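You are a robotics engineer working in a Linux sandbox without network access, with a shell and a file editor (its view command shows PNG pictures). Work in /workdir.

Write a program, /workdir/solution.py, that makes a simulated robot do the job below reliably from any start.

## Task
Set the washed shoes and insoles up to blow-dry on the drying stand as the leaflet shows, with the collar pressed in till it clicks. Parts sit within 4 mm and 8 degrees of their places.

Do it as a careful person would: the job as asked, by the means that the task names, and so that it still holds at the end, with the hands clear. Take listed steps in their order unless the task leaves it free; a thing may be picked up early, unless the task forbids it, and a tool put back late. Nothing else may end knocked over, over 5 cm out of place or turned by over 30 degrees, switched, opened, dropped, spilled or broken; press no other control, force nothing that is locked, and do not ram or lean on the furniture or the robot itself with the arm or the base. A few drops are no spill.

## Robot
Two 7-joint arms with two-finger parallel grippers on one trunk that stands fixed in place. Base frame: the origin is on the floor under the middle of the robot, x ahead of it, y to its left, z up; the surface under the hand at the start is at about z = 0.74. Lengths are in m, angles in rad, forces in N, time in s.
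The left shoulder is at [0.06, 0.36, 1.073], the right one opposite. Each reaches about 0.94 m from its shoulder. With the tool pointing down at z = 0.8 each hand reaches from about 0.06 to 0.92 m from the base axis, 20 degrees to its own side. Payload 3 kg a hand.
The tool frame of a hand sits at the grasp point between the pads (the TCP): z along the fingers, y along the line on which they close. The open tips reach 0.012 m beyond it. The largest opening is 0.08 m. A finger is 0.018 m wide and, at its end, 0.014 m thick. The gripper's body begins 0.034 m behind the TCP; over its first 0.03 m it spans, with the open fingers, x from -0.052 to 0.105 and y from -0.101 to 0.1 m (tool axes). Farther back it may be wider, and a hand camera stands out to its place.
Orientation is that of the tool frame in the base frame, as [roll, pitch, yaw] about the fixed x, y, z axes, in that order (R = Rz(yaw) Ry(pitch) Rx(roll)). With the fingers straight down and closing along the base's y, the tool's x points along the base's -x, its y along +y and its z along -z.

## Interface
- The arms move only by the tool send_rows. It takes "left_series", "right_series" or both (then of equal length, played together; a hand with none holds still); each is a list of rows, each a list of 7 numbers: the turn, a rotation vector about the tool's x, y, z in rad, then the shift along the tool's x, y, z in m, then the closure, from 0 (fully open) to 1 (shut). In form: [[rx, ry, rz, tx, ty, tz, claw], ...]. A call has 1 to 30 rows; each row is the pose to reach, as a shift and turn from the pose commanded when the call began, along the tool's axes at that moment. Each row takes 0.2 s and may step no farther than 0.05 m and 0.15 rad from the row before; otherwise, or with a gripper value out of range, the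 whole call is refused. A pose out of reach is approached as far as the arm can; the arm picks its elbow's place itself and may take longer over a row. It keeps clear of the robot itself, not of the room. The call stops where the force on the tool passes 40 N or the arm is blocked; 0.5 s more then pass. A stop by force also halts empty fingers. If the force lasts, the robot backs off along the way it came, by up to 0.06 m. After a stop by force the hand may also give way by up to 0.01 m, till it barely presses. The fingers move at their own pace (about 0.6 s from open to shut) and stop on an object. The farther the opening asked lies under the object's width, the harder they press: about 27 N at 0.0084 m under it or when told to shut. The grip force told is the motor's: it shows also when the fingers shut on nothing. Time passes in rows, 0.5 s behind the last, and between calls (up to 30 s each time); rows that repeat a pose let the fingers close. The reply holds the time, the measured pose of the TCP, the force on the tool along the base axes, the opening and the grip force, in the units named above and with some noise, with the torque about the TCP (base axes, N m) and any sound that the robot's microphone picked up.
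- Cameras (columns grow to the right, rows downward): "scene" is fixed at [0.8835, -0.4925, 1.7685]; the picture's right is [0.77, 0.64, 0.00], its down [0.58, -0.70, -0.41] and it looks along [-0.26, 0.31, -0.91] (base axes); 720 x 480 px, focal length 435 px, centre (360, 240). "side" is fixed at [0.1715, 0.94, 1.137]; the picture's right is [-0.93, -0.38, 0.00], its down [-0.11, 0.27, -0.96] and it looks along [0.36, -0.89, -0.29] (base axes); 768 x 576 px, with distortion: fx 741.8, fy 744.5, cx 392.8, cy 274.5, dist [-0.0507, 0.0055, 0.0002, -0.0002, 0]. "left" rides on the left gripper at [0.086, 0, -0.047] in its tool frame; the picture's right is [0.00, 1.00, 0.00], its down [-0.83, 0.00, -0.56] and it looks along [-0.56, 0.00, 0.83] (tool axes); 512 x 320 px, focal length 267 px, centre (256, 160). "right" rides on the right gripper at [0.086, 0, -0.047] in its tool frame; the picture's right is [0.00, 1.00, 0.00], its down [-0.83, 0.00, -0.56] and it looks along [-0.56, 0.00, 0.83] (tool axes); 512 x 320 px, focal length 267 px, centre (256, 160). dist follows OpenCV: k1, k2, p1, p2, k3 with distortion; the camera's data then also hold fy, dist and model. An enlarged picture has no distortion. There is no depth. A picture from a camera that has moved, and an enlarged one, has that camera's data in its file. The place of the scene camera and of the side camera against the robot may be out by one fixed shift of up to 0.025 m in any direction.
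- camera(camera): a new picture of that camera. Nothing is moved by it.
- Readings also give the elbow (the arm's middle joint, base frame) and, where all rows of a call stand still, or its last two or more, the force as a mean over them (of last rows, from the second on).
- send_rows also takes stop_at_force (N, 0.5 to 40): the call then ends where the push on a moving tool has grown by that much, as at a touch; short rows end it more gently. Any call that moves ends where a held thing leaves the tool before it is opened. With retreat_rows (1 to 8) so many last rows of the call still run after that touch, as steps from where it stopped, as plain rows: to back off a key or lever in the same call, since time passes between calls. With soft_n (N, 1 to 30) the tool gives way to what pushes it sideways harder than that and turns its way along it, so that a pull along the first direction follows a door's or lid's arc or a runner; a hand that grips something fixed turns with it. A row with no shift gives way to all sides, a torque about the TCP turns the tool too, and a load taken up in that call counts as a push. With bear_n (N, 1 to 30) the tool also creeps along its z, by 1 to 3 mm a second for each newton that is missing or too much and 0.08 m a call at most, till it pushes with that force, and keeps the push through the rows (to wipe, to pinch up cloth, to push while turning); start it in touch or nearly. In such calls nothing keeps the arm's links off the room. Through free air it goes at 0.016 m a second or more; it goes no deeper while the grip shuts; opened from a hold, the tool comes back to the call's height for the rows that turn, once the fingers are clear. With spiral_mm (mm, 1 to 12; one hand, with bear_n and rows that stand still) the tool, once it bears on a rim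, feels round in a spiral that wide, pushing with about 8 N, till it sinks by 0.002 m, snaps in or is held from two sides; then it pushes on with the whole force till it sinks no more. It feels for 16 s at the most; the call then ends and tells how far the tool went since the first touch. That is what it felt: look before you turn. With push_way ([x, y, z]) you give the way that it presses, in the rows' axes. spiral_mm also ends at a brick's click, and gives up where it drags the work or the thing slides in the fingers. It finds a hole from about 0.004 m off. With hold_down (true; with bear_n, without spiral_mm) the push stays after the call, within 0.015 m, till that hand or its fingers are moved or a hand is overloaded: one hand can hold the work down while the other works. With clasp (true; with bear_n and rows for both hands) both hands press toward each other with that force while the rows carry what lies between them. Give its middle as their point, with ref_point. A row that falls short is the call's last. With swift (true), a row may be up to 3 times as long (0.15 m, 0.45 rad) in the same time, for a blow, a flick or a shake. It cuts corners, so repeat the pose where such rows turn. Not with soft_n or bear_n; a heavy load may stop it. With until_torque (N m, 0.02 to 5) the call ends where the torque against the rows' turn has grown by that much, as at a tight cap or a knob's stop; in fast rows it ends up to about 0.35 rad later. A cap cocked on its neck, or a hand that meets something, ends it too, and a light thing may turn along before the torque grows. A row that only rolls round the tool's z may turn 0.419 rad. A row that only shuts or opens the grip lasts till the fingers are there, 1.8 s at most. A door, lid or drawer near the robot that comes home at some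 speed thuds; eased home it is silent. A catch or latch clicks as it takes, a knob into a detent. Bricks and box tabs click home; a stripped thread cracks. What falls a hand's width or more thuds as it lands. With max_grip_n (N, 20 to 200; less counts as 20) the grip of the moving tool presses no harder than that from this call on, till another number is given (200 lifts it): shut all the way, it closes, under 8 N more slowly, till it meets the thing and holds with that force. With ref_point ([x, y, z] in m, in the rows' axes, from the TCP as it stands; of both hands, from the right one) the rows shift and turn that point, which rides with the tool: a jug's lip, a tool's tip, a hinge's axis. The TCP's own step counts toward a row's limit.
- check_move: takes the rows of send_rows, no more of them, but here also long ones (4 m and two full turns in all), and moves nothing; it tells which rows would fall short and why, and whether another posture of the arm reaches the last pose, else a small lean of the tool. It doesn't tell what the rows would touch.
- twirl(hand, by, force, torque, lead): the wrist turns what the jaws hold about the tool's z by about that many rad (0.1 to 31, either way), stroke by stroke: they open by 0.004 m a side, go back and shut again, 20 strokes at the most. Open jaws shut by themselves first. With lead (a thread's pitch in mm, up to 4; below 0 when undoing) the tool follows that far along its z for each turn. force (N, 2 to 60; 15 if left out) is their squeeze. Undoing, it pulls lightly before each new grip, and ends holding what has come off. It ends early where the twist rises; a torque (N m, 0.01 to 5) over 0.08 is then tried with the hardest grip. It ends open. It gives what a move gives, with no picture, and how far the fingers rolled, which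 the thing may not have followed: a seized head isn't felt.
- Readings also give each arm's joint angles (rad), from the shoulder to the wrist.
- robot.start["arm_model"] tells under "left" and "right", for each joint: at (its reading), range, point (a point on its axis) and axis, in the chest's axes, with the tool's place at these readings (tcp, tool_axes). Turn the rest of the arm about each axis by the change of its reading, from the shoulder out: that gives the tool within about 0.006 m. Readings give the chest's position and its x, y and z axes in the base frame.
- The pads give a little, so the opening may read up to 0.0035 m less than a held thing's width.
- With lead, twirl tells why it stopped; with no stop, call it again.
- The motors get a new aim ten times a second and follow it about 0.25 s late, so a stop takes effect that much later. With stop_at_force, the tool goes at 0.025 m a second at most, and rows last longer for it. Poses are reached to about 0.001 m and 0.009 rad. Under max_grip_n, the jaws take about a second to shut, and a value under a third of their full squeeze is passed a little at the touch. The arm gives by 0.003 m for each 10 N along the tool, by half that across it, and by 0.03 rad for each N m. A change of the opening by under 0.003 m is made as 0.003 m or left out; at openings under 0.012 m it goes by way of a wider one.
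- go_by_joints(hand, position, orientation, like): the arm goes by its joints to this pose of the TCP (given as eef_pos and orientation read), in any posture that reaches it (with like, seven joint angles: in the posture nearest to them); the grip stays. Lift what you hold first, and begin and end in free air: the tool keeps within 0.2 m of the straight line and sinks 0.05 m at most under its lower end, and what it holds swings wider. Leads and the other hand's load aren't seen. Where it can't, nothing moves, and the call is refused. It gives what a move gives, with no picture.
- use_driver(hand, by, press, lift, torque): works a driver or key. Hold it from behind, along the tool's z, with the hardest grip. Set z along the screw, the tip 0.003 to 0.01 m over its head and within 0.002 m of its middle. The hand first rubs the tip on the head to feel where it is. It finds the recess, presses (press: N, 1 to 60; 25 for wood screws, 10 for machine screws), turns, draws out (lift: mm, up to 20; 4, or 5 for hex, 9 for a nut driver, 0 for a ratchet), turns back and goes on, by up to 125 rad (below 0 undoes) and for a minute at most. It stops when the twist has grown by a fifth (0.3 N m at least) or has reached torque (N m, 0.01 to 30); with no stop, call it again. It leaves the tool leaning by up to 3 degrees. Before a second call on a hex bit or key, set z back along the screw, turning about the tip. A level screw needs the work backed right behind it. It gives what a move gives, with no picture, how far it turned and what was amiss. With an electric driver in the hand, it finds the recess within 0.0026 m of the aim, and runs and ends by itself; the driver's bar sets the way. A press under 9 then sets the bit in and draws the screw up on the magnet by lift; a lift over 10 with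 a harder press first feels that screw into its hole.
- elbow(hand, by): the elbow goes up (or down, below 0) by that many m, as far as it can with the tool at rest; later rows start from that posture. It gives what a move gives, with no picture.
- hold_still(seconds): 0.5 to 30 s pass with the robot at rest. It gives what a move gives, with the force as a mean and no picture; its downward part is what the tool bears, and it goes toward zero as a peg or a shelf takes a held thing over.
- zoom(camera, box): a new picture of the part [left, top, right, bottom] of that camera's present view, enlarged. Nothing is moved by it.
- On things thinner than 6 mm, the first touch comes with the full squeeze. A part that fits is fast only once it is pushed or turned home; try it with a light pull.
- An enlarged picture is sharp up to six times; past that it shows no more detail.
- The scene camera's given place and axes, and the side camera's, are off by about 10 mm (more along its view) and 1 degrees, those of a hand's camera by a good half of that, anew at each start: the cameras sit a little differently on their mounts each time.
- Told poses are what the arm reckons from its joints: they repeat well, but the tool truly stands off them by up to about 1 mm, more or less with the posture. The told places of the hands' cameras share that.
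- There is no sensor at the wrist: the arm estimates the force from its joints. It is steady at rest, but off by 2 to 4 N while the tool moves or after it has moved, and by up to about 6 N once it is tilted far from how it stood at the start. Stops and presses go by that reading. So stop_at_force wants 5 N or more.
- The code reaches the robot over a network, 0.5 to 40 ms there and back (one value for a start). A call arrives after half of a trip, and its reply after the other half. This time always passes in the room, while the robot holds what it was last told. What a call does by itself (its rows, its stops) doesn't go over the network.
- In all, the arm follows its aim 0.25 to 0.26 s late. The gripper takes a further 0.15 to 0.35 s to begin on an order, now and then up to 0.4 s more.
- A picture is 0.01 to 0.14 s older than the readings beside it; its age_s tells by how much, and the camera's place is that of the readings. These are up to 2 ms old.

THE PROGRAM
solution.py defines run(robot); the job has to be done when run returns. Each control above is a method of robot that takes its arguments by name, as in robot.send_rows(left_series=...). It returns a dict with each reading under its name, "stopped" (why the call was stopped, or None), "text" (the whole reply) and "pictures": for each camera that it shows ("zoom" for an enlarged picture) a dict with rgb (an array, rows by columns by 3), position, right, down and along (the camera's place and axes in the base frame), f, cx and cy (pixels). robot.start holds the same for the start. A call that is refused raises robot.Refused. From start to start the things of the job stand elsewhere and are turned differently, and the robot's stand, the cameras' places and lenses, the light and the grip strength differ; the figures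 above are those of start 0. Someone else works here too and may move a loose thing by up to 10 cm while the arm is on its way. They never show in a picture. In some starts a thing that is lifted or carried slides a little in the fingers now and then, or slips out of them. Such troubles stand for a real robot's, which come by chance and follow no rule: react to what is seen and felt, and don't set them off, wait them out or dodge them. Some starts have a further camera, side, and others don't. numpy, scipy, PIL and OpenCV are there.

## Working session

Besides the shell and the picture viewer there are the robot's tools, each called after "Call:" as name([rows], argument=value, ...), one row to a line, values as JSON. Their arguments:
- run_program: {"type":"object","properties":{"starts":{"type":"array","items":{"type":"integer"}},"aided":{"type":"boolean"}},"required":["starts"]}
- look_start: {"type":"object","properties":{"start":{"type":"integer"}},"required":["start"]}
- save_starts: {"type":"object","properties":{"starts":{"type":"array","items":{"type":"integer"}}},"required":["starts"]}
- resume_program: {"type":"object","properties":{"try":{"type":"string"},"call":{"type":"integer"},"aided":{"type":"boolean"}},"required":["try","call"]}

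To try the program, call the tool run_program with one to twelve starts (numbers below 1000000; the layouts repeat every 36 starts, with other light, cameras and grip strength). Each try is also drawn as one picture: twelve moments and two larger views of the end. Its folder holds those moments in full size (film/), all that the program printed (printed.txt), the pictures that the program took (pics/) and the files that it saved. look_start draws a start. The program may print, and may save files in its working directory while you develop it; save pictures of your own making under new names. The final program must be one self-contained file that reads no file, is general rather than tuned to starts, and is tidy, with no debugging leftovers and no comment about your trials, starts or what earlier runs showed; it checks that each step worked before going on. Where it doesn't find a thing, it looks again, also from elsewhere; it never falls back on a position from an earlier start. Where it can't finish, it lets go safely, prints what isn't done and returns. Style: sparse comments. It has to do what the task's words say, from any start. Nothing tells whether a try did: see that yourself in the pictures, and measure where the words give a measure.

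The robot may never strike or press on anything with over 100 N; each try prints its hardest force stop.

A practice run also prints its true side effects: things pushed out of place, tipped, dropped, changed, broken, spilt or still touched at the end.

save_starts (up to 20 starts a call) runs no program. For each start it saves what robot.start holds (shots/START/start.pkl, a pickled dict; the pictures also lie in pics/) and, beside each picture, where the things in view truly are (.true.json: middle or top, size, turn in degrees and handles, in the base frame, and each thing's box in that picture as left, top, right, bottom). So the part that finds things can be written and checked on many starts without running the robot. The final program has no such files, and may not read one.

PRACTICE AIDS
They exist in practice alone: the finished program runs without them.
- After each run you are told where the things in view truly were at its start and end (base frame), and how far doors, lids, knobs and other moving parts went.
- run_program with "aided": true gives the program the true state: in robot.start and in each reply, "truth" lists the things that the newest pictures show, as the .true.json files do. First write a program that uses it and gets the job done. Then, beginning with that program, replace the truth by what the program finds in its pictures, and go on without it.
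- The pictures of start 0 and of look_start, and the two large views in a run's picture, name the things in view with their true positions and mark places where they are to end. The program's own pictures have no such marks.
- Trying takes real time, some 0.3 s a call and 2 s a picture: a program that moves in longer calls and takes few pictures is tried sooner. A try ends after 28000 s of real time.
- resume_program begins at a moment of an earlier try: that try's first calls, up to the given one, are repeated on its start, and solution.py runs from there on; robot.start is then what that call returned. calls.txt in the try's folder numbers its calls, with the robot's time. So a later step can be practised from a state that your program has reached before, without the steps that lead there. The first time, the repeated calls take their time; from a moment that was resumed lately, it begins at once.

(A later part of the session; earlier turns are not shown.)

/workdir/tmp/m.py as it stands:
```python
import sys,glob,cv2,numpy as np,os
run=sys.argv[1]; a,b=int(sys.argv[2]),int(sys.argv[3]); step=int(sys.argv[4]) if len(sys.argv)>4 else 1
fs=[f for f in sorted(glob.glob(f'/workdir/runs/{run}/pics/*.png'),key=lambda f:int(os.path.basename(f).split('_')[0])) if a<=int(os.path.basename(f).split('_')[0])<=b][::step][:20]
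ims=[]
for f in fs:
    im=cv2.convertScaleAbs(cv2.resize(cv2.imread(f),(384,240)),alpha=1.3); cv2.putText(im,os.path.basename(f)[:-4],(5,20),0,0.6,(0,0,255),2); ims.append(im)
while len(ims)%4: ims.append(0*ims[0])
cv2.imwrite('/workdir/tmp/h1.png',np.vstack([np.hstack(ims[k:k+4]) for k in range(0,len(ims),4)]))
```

View /workdir/tmp/films0.png

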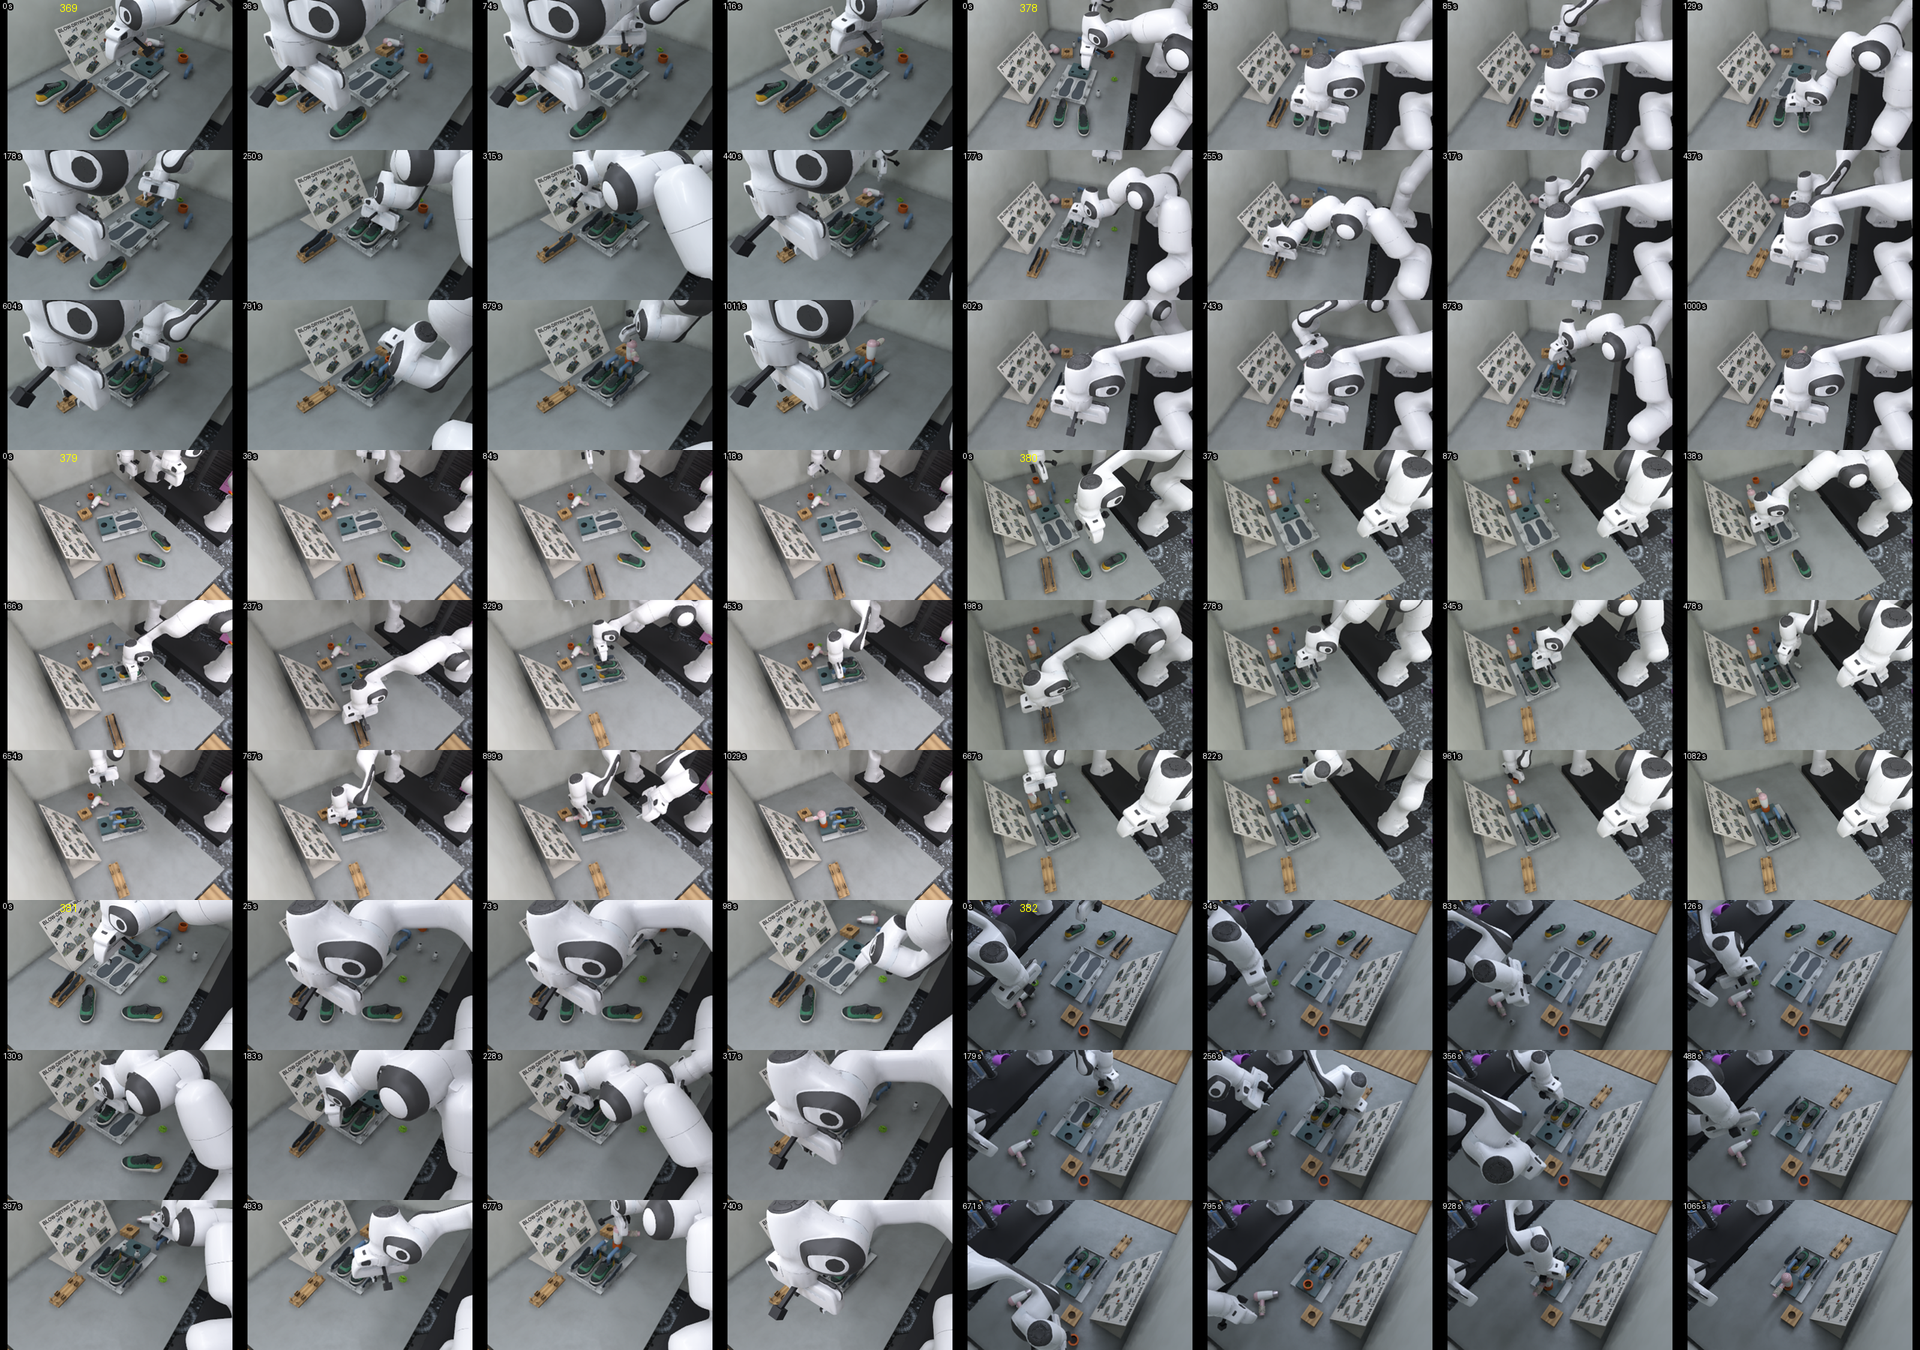

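View /workdir/tmp/films1.png

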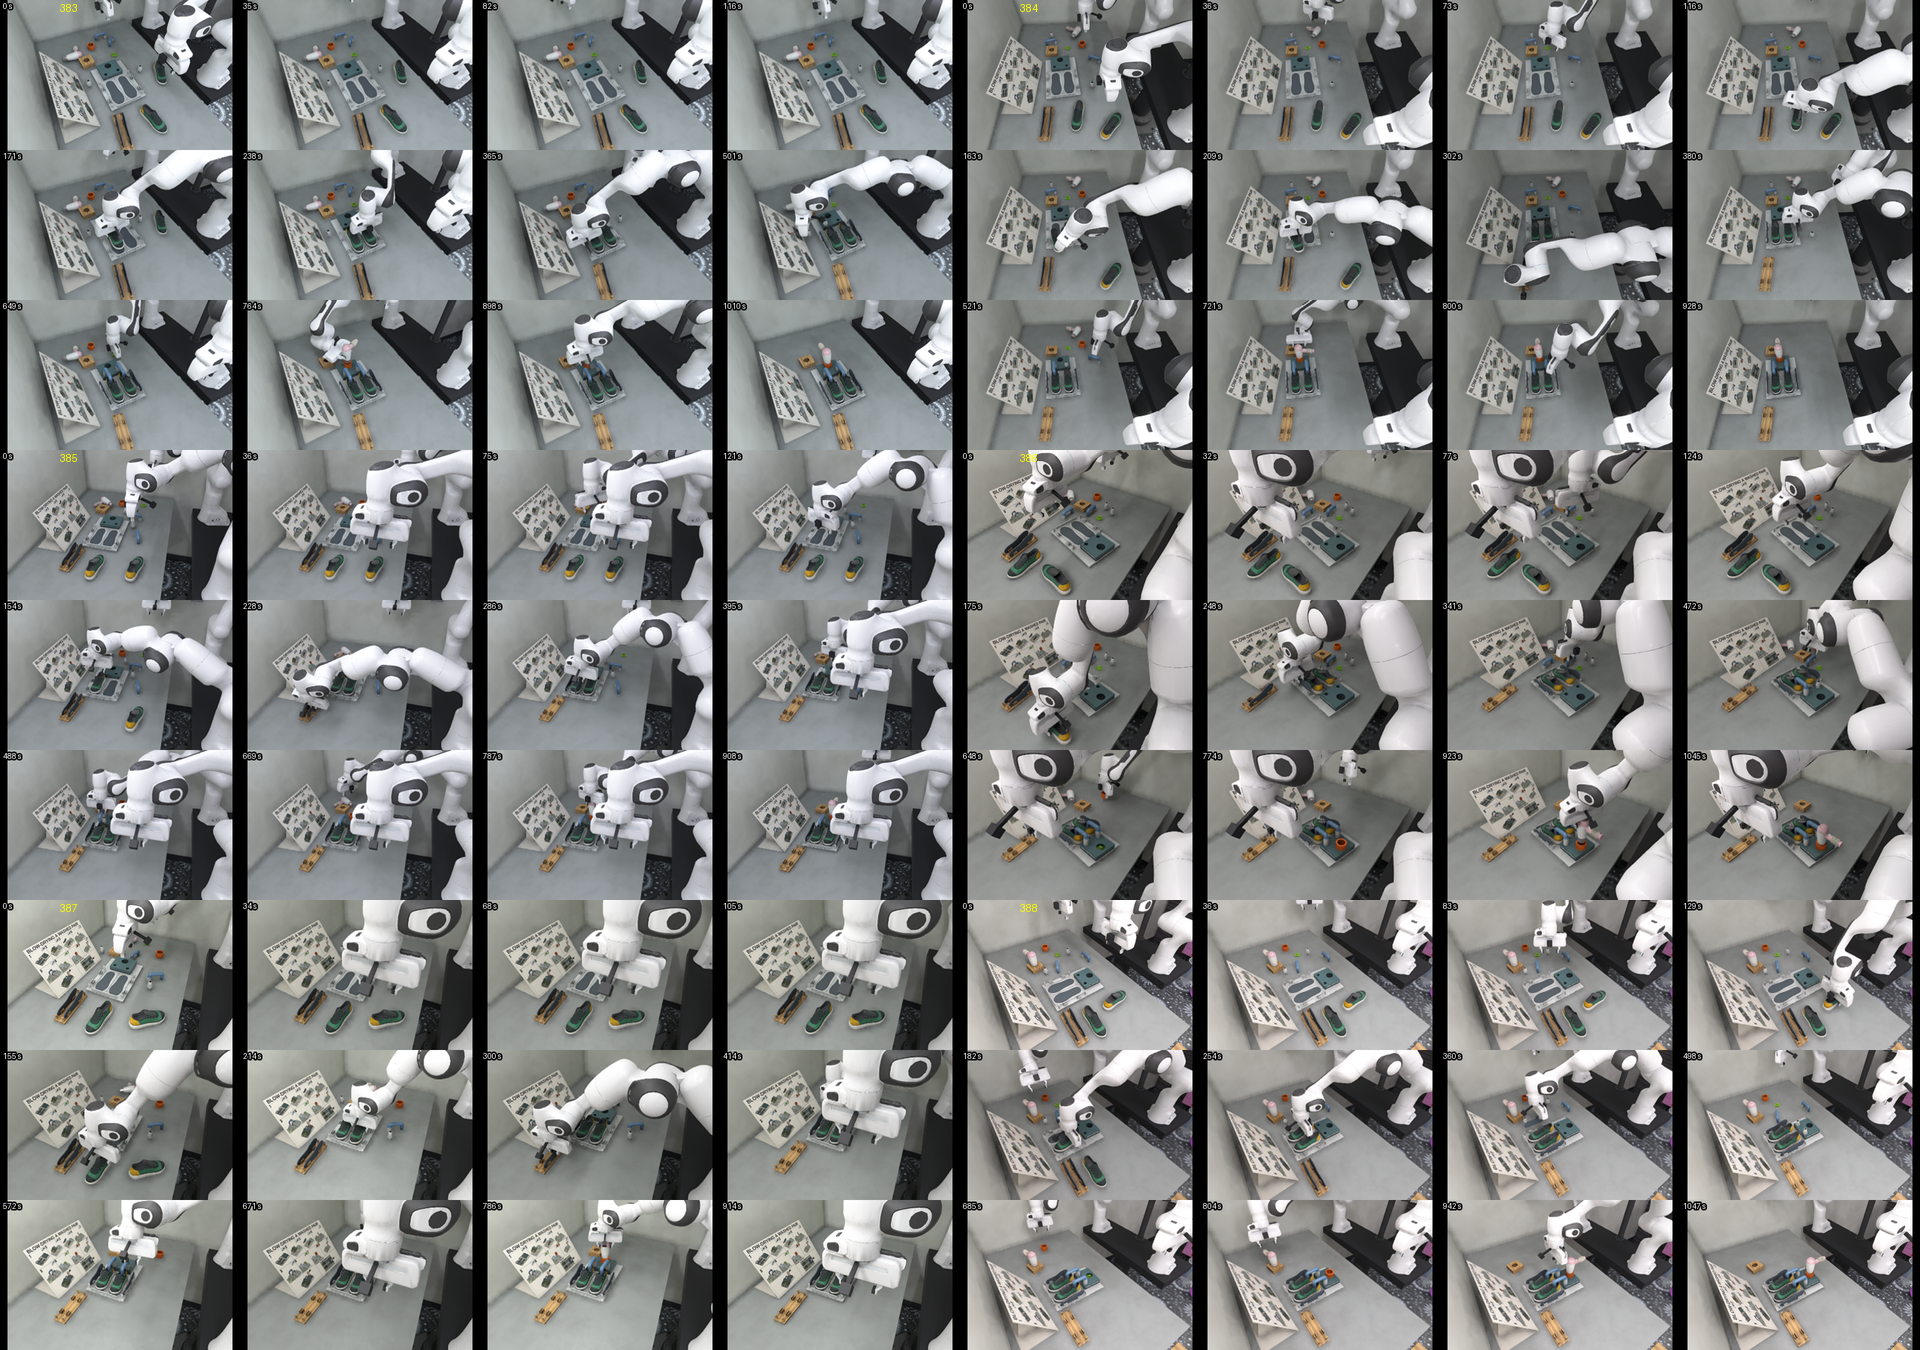

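View /workdir/tmp/films2.png

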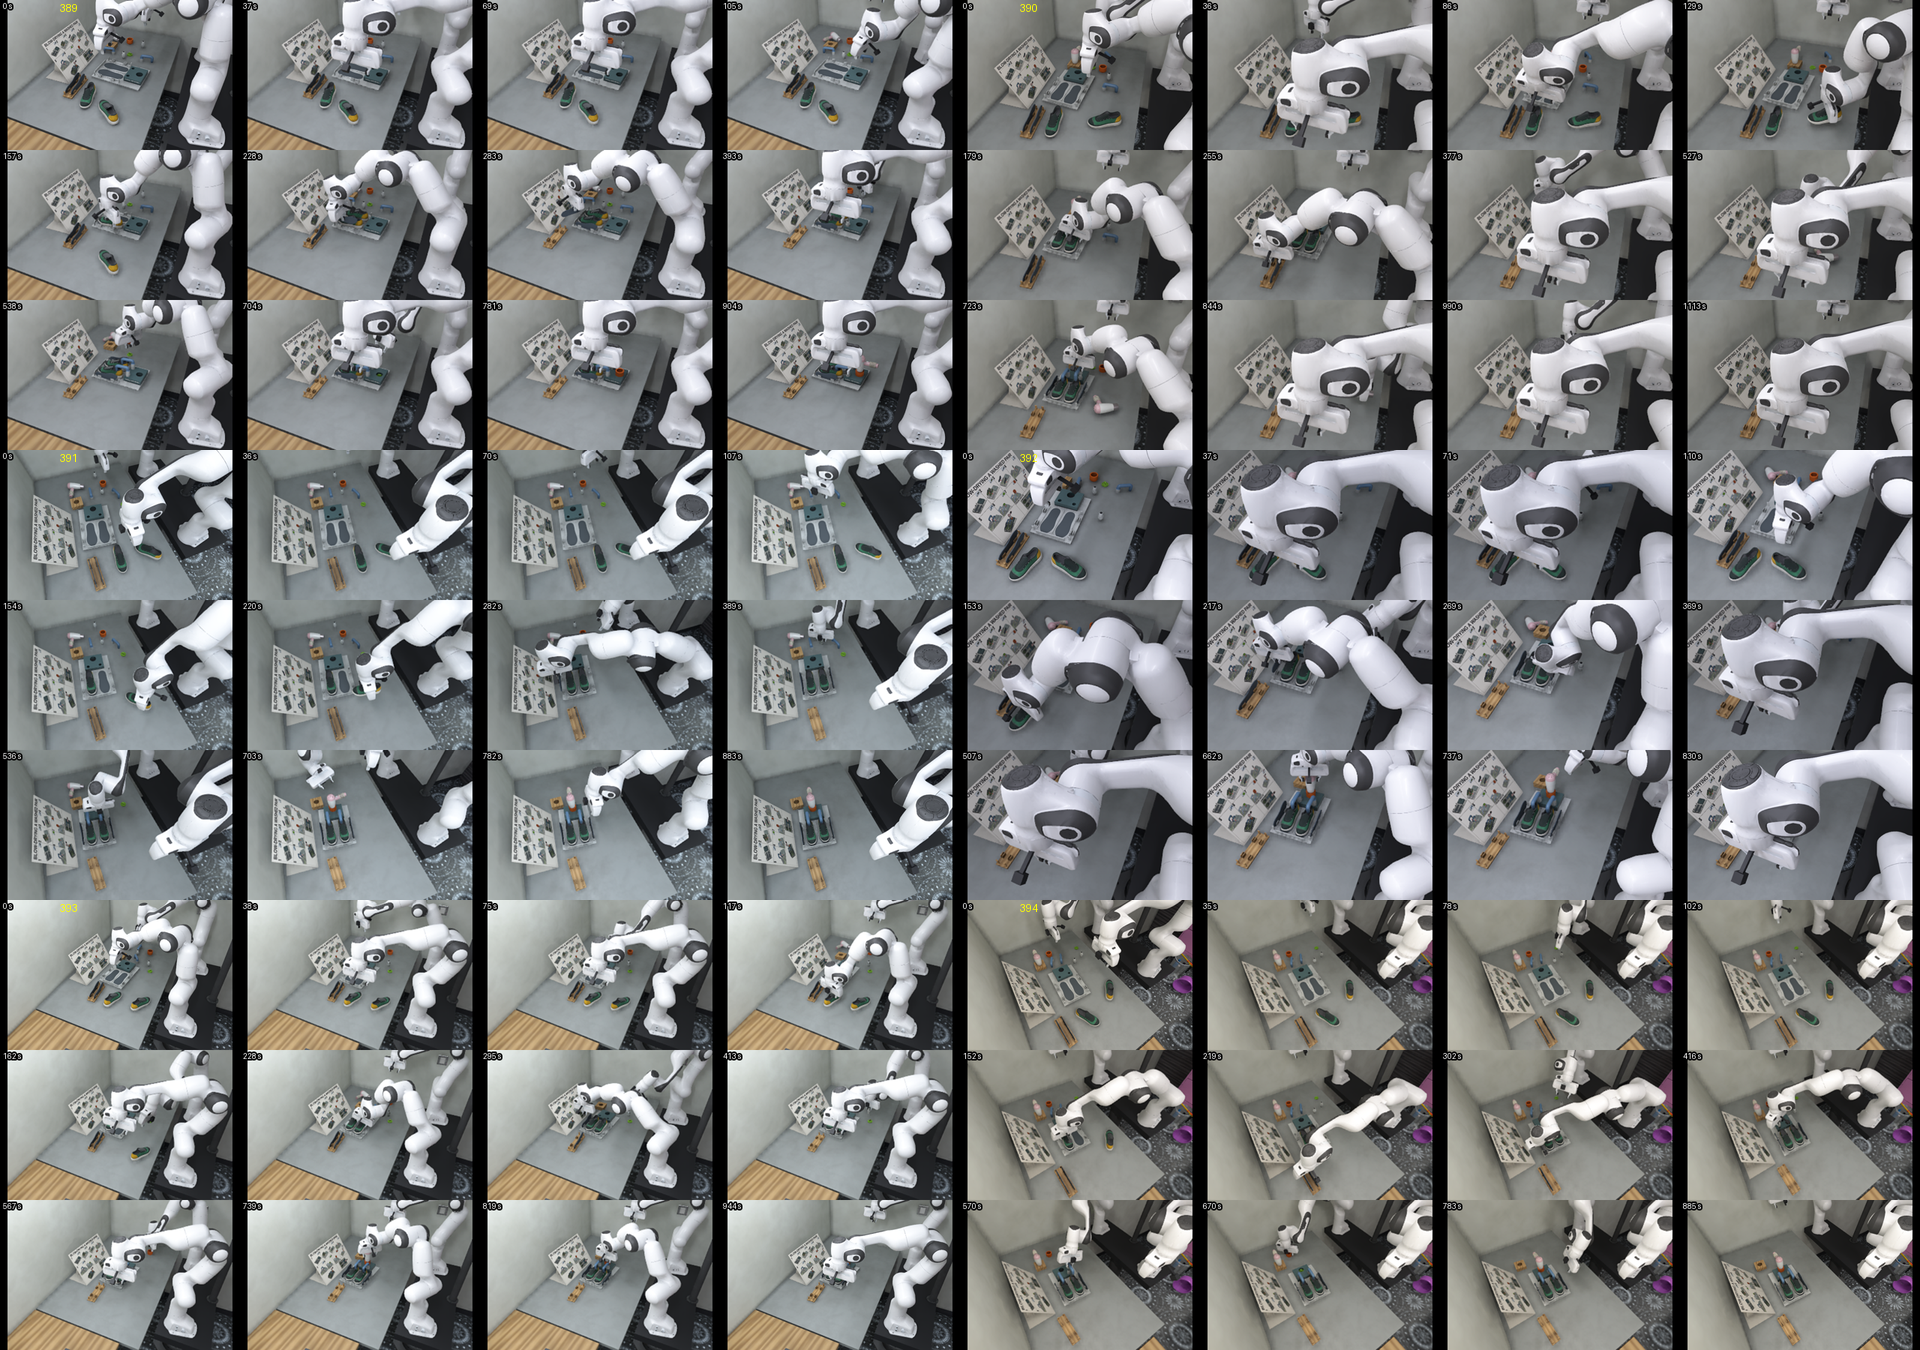

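View /workdir/tmp/films3.png

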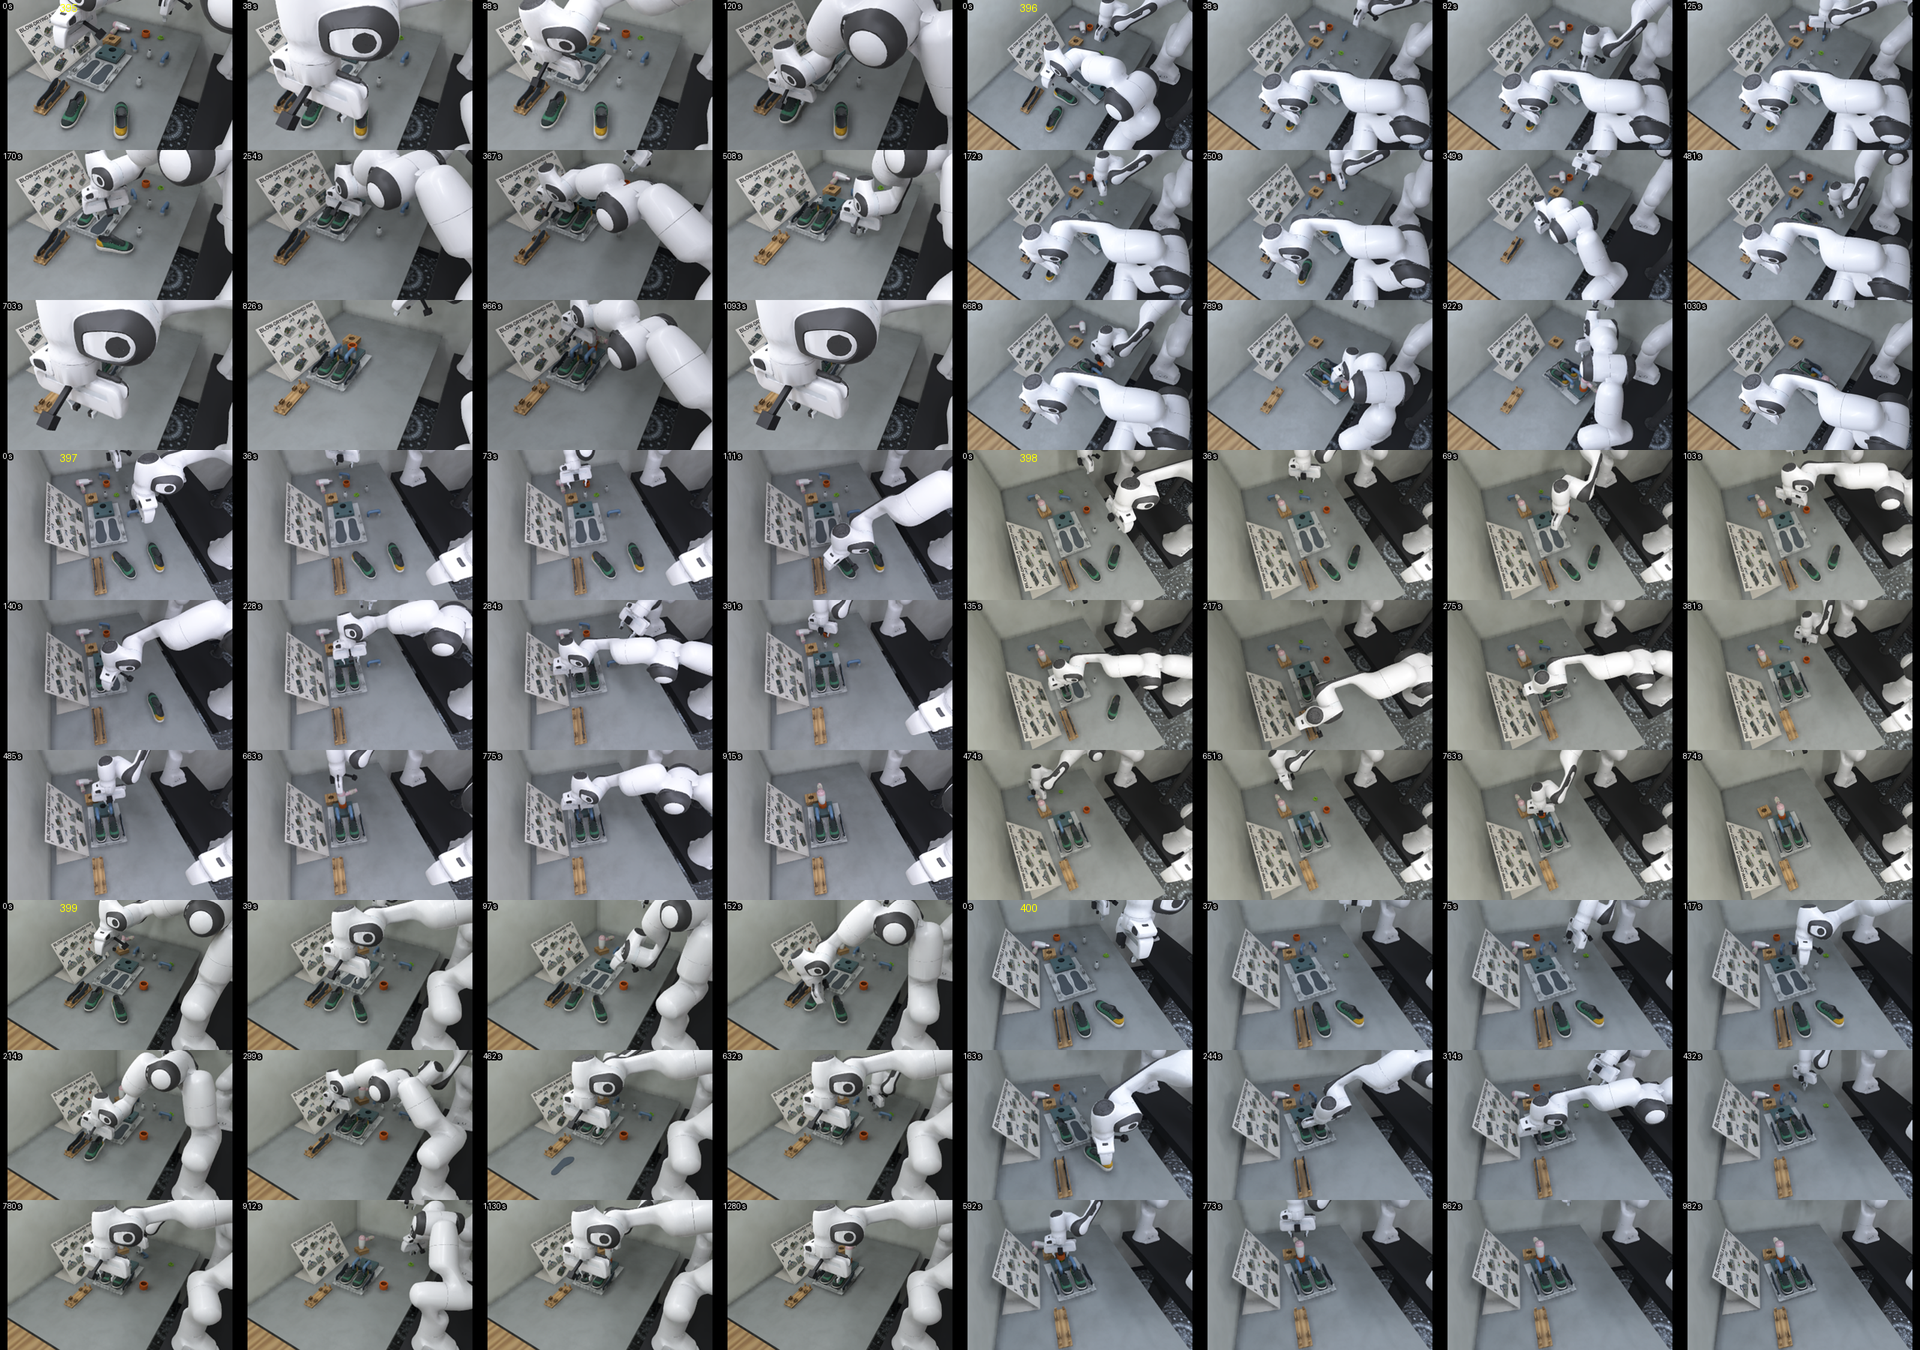

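```bash
cd /workdir && ls runs/105_start390/pics/*.png | xargs -n1 basename | tr '\n' ' ' | cut -c1-1500; echo; grep -c "camera\|zoom" runs/105_start390/calls.txt; awk '($4=="camera"||$4=="zoom"){n++; if($2>300 && $2<500) printf "%d:%s@%s ", n,$1,$2}' runs/105_start390/calls.txt; echo; awk '($4=="camera"||$4=="zoom"){n++; if($2>300 && $2<480) printf "%d:%s@%s ", n,$1,$2}' runs/105_start399/calls.txt
```

```text
000_left.png 000_right.png 000_scene.png 000_side.png 013_left.png 016_left.png 020_left.png 024_left.png 030_right.png 034_right.png 038_right.png 041_right.png 046_right.png 050_right.png 054_right.png 062_left.png 067_left.png 071_left.png 080_left.png 082_left.png 090_left.png 095_left.png 096_left.png 101_left.png 102_left.png 111_left.png 112_left.png 115_left.png 117_left.png 126_left.png 130_left.png 131_left.png 137_left.png 138_left.png 147_left.png 148_left.png 152_zoom.png 154_left.png 162_left.png 166_left.png 167_left.png 172_zoom.png 177_left.png 178_left.png 179_zoom.png 190_left.png 191_left.png 192_zoom.png 196_left.png 198_left.png 206_left.png 210_left.png 211_left.png 218_zoom.png 223_left.png 224_left.png 225_zoom.png 235_left.png 236_left.png 237_zoom.png 244_zoom.png 246_zoom.png 254_zoom.png 258_right.png 259_zoom.png 264_right.png 265_zoom.png 276_right.png 277_zoom.png 281_zoom.png 283_right.png 290_right.png 295_right.png 300_right.png 319_zoom.png 325_zoom.png 333_left.png 334_zoom.png 347_right.png 351_right.png 356_right.png 360_right.png 363_right.png 365_right.png 369_right.png 372_right.png 375_right.png 378_zoom.png 380_zoom.png 387_right.png 393_right.png 398_right.png 406_zoom.png 415_zoom.png 417_zoom.png 424_zoom.png 428_left.png 429_zoom.png 434_left.png 435_zoom.png 446_left.png 447_zoom.png 453_zoom.png 455_zoom.png 463_zoom.png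 468_right.png 469_zoom.png 474_right.png 475_zoom.png 485_right.png 486_zoom.png 495_zoom.png 497_zoom.png 

176
57:211@309.7 58:213@310.7 59:220@318.9 60:224@324.1 61:225@324.2 62:230@329.3 63:231@329.4 64:241@343.9 65:242@344.0 66:245@378.0 67:247@379.5 68:254@387.9 69:259@395.9 70:263@403.6 71:281@440.6 72:286@450.8 73:294@466.2 74:295@466.3 75:307@491.3 76:311@496.7 
57:231@313.8 58:233@314.9 59:240@322.7 60:245@332.3 61:248@336.6 62:251@341.2 63:254@354.8 64:256@357.4 65:259@361.2 66:262@368.8 67:266@373.5 68:269@377.6 69:279@408.1 70:281@410.7 71:284@414.5 72:288@425.9 73:290@428.5 74:293@432.0 75:301@448.4 76:305@453.7 77:308@457.5 78:318@476.2 79:320@477.1 
```

```bash
cd /workdir && python3 tmp/m.py 105_start390 277 380 && cp tmp/h1.png tmp/h2.png && python3 tmp/m.py 105_start399 240 345
```

```text
(no output)
```

View /workdir/tmp/h2.png

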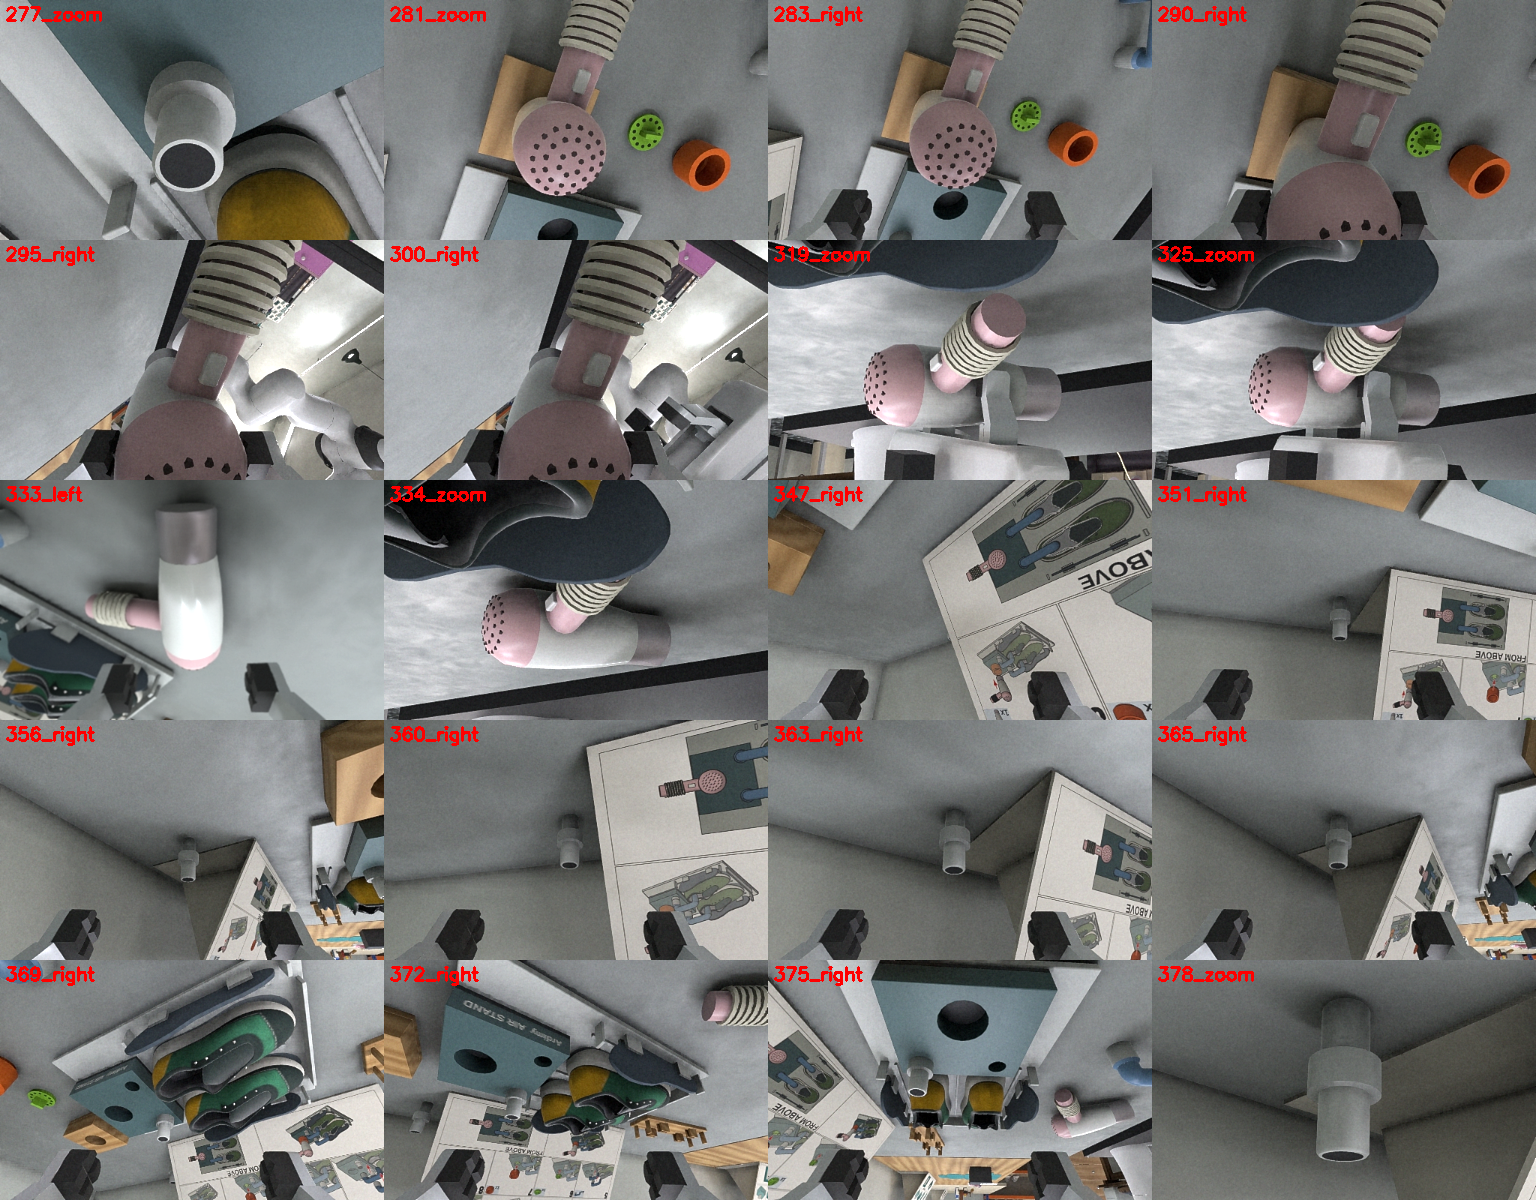

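View /workdir/tmp/h1.png

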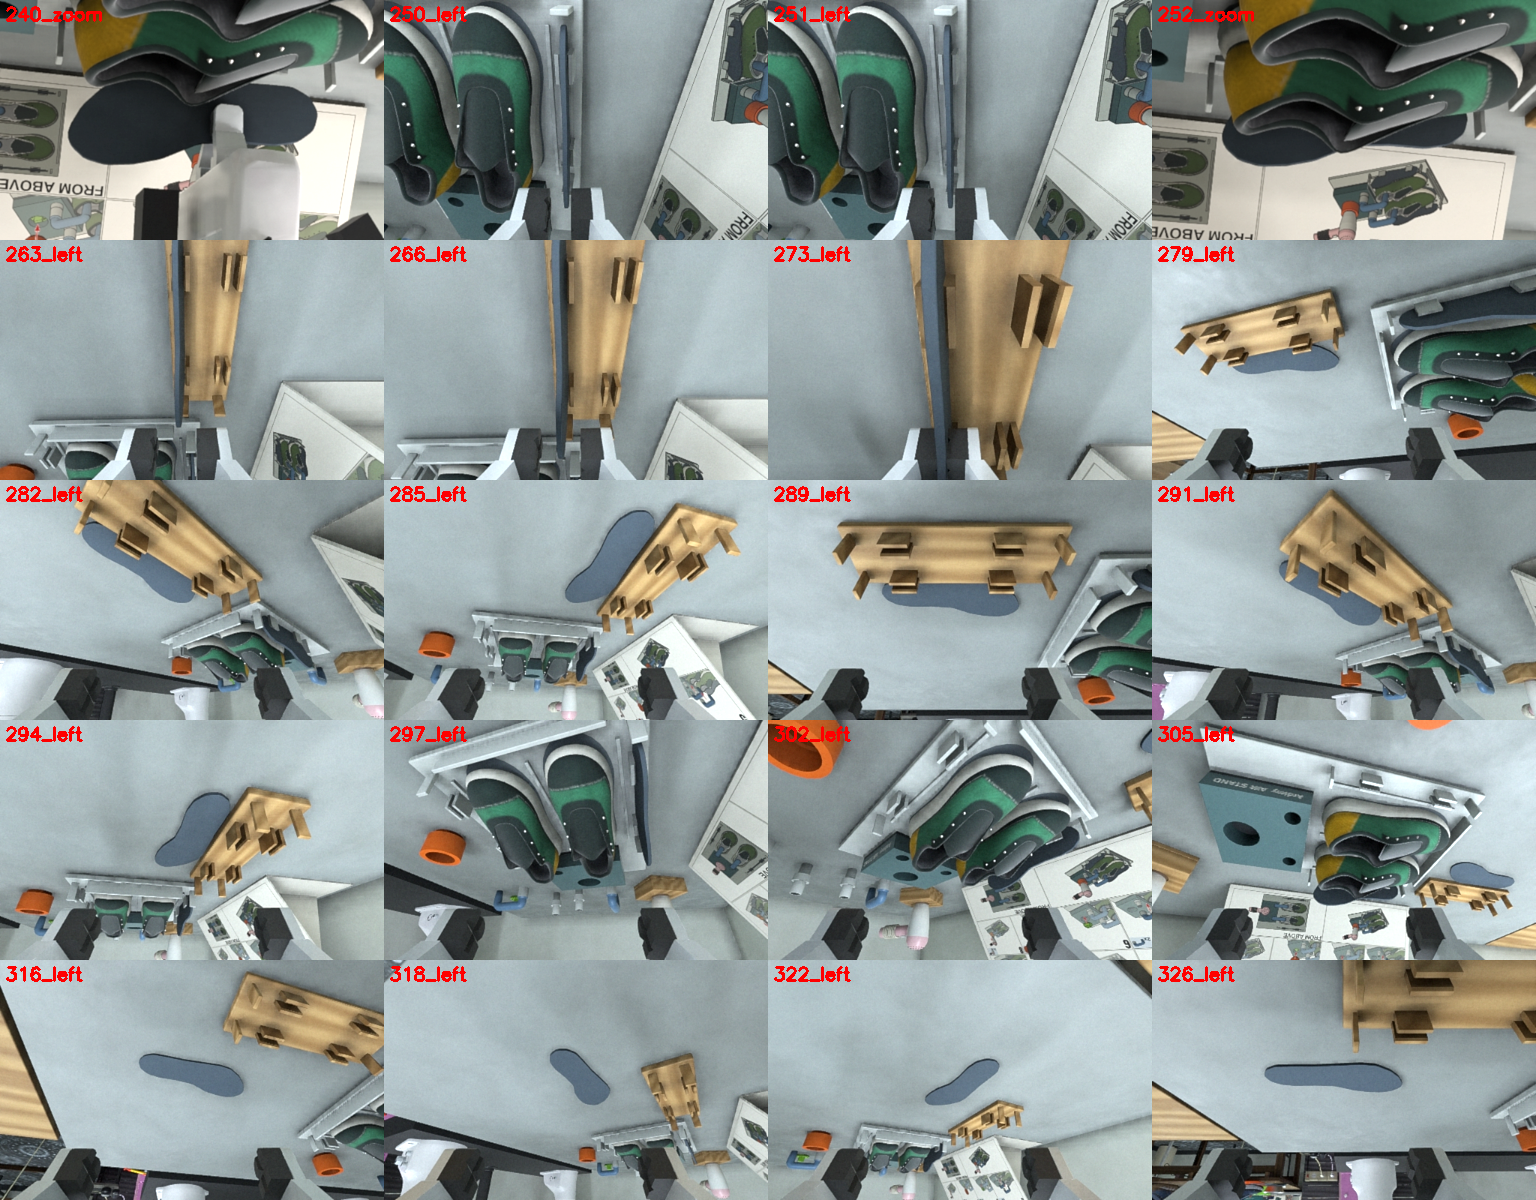

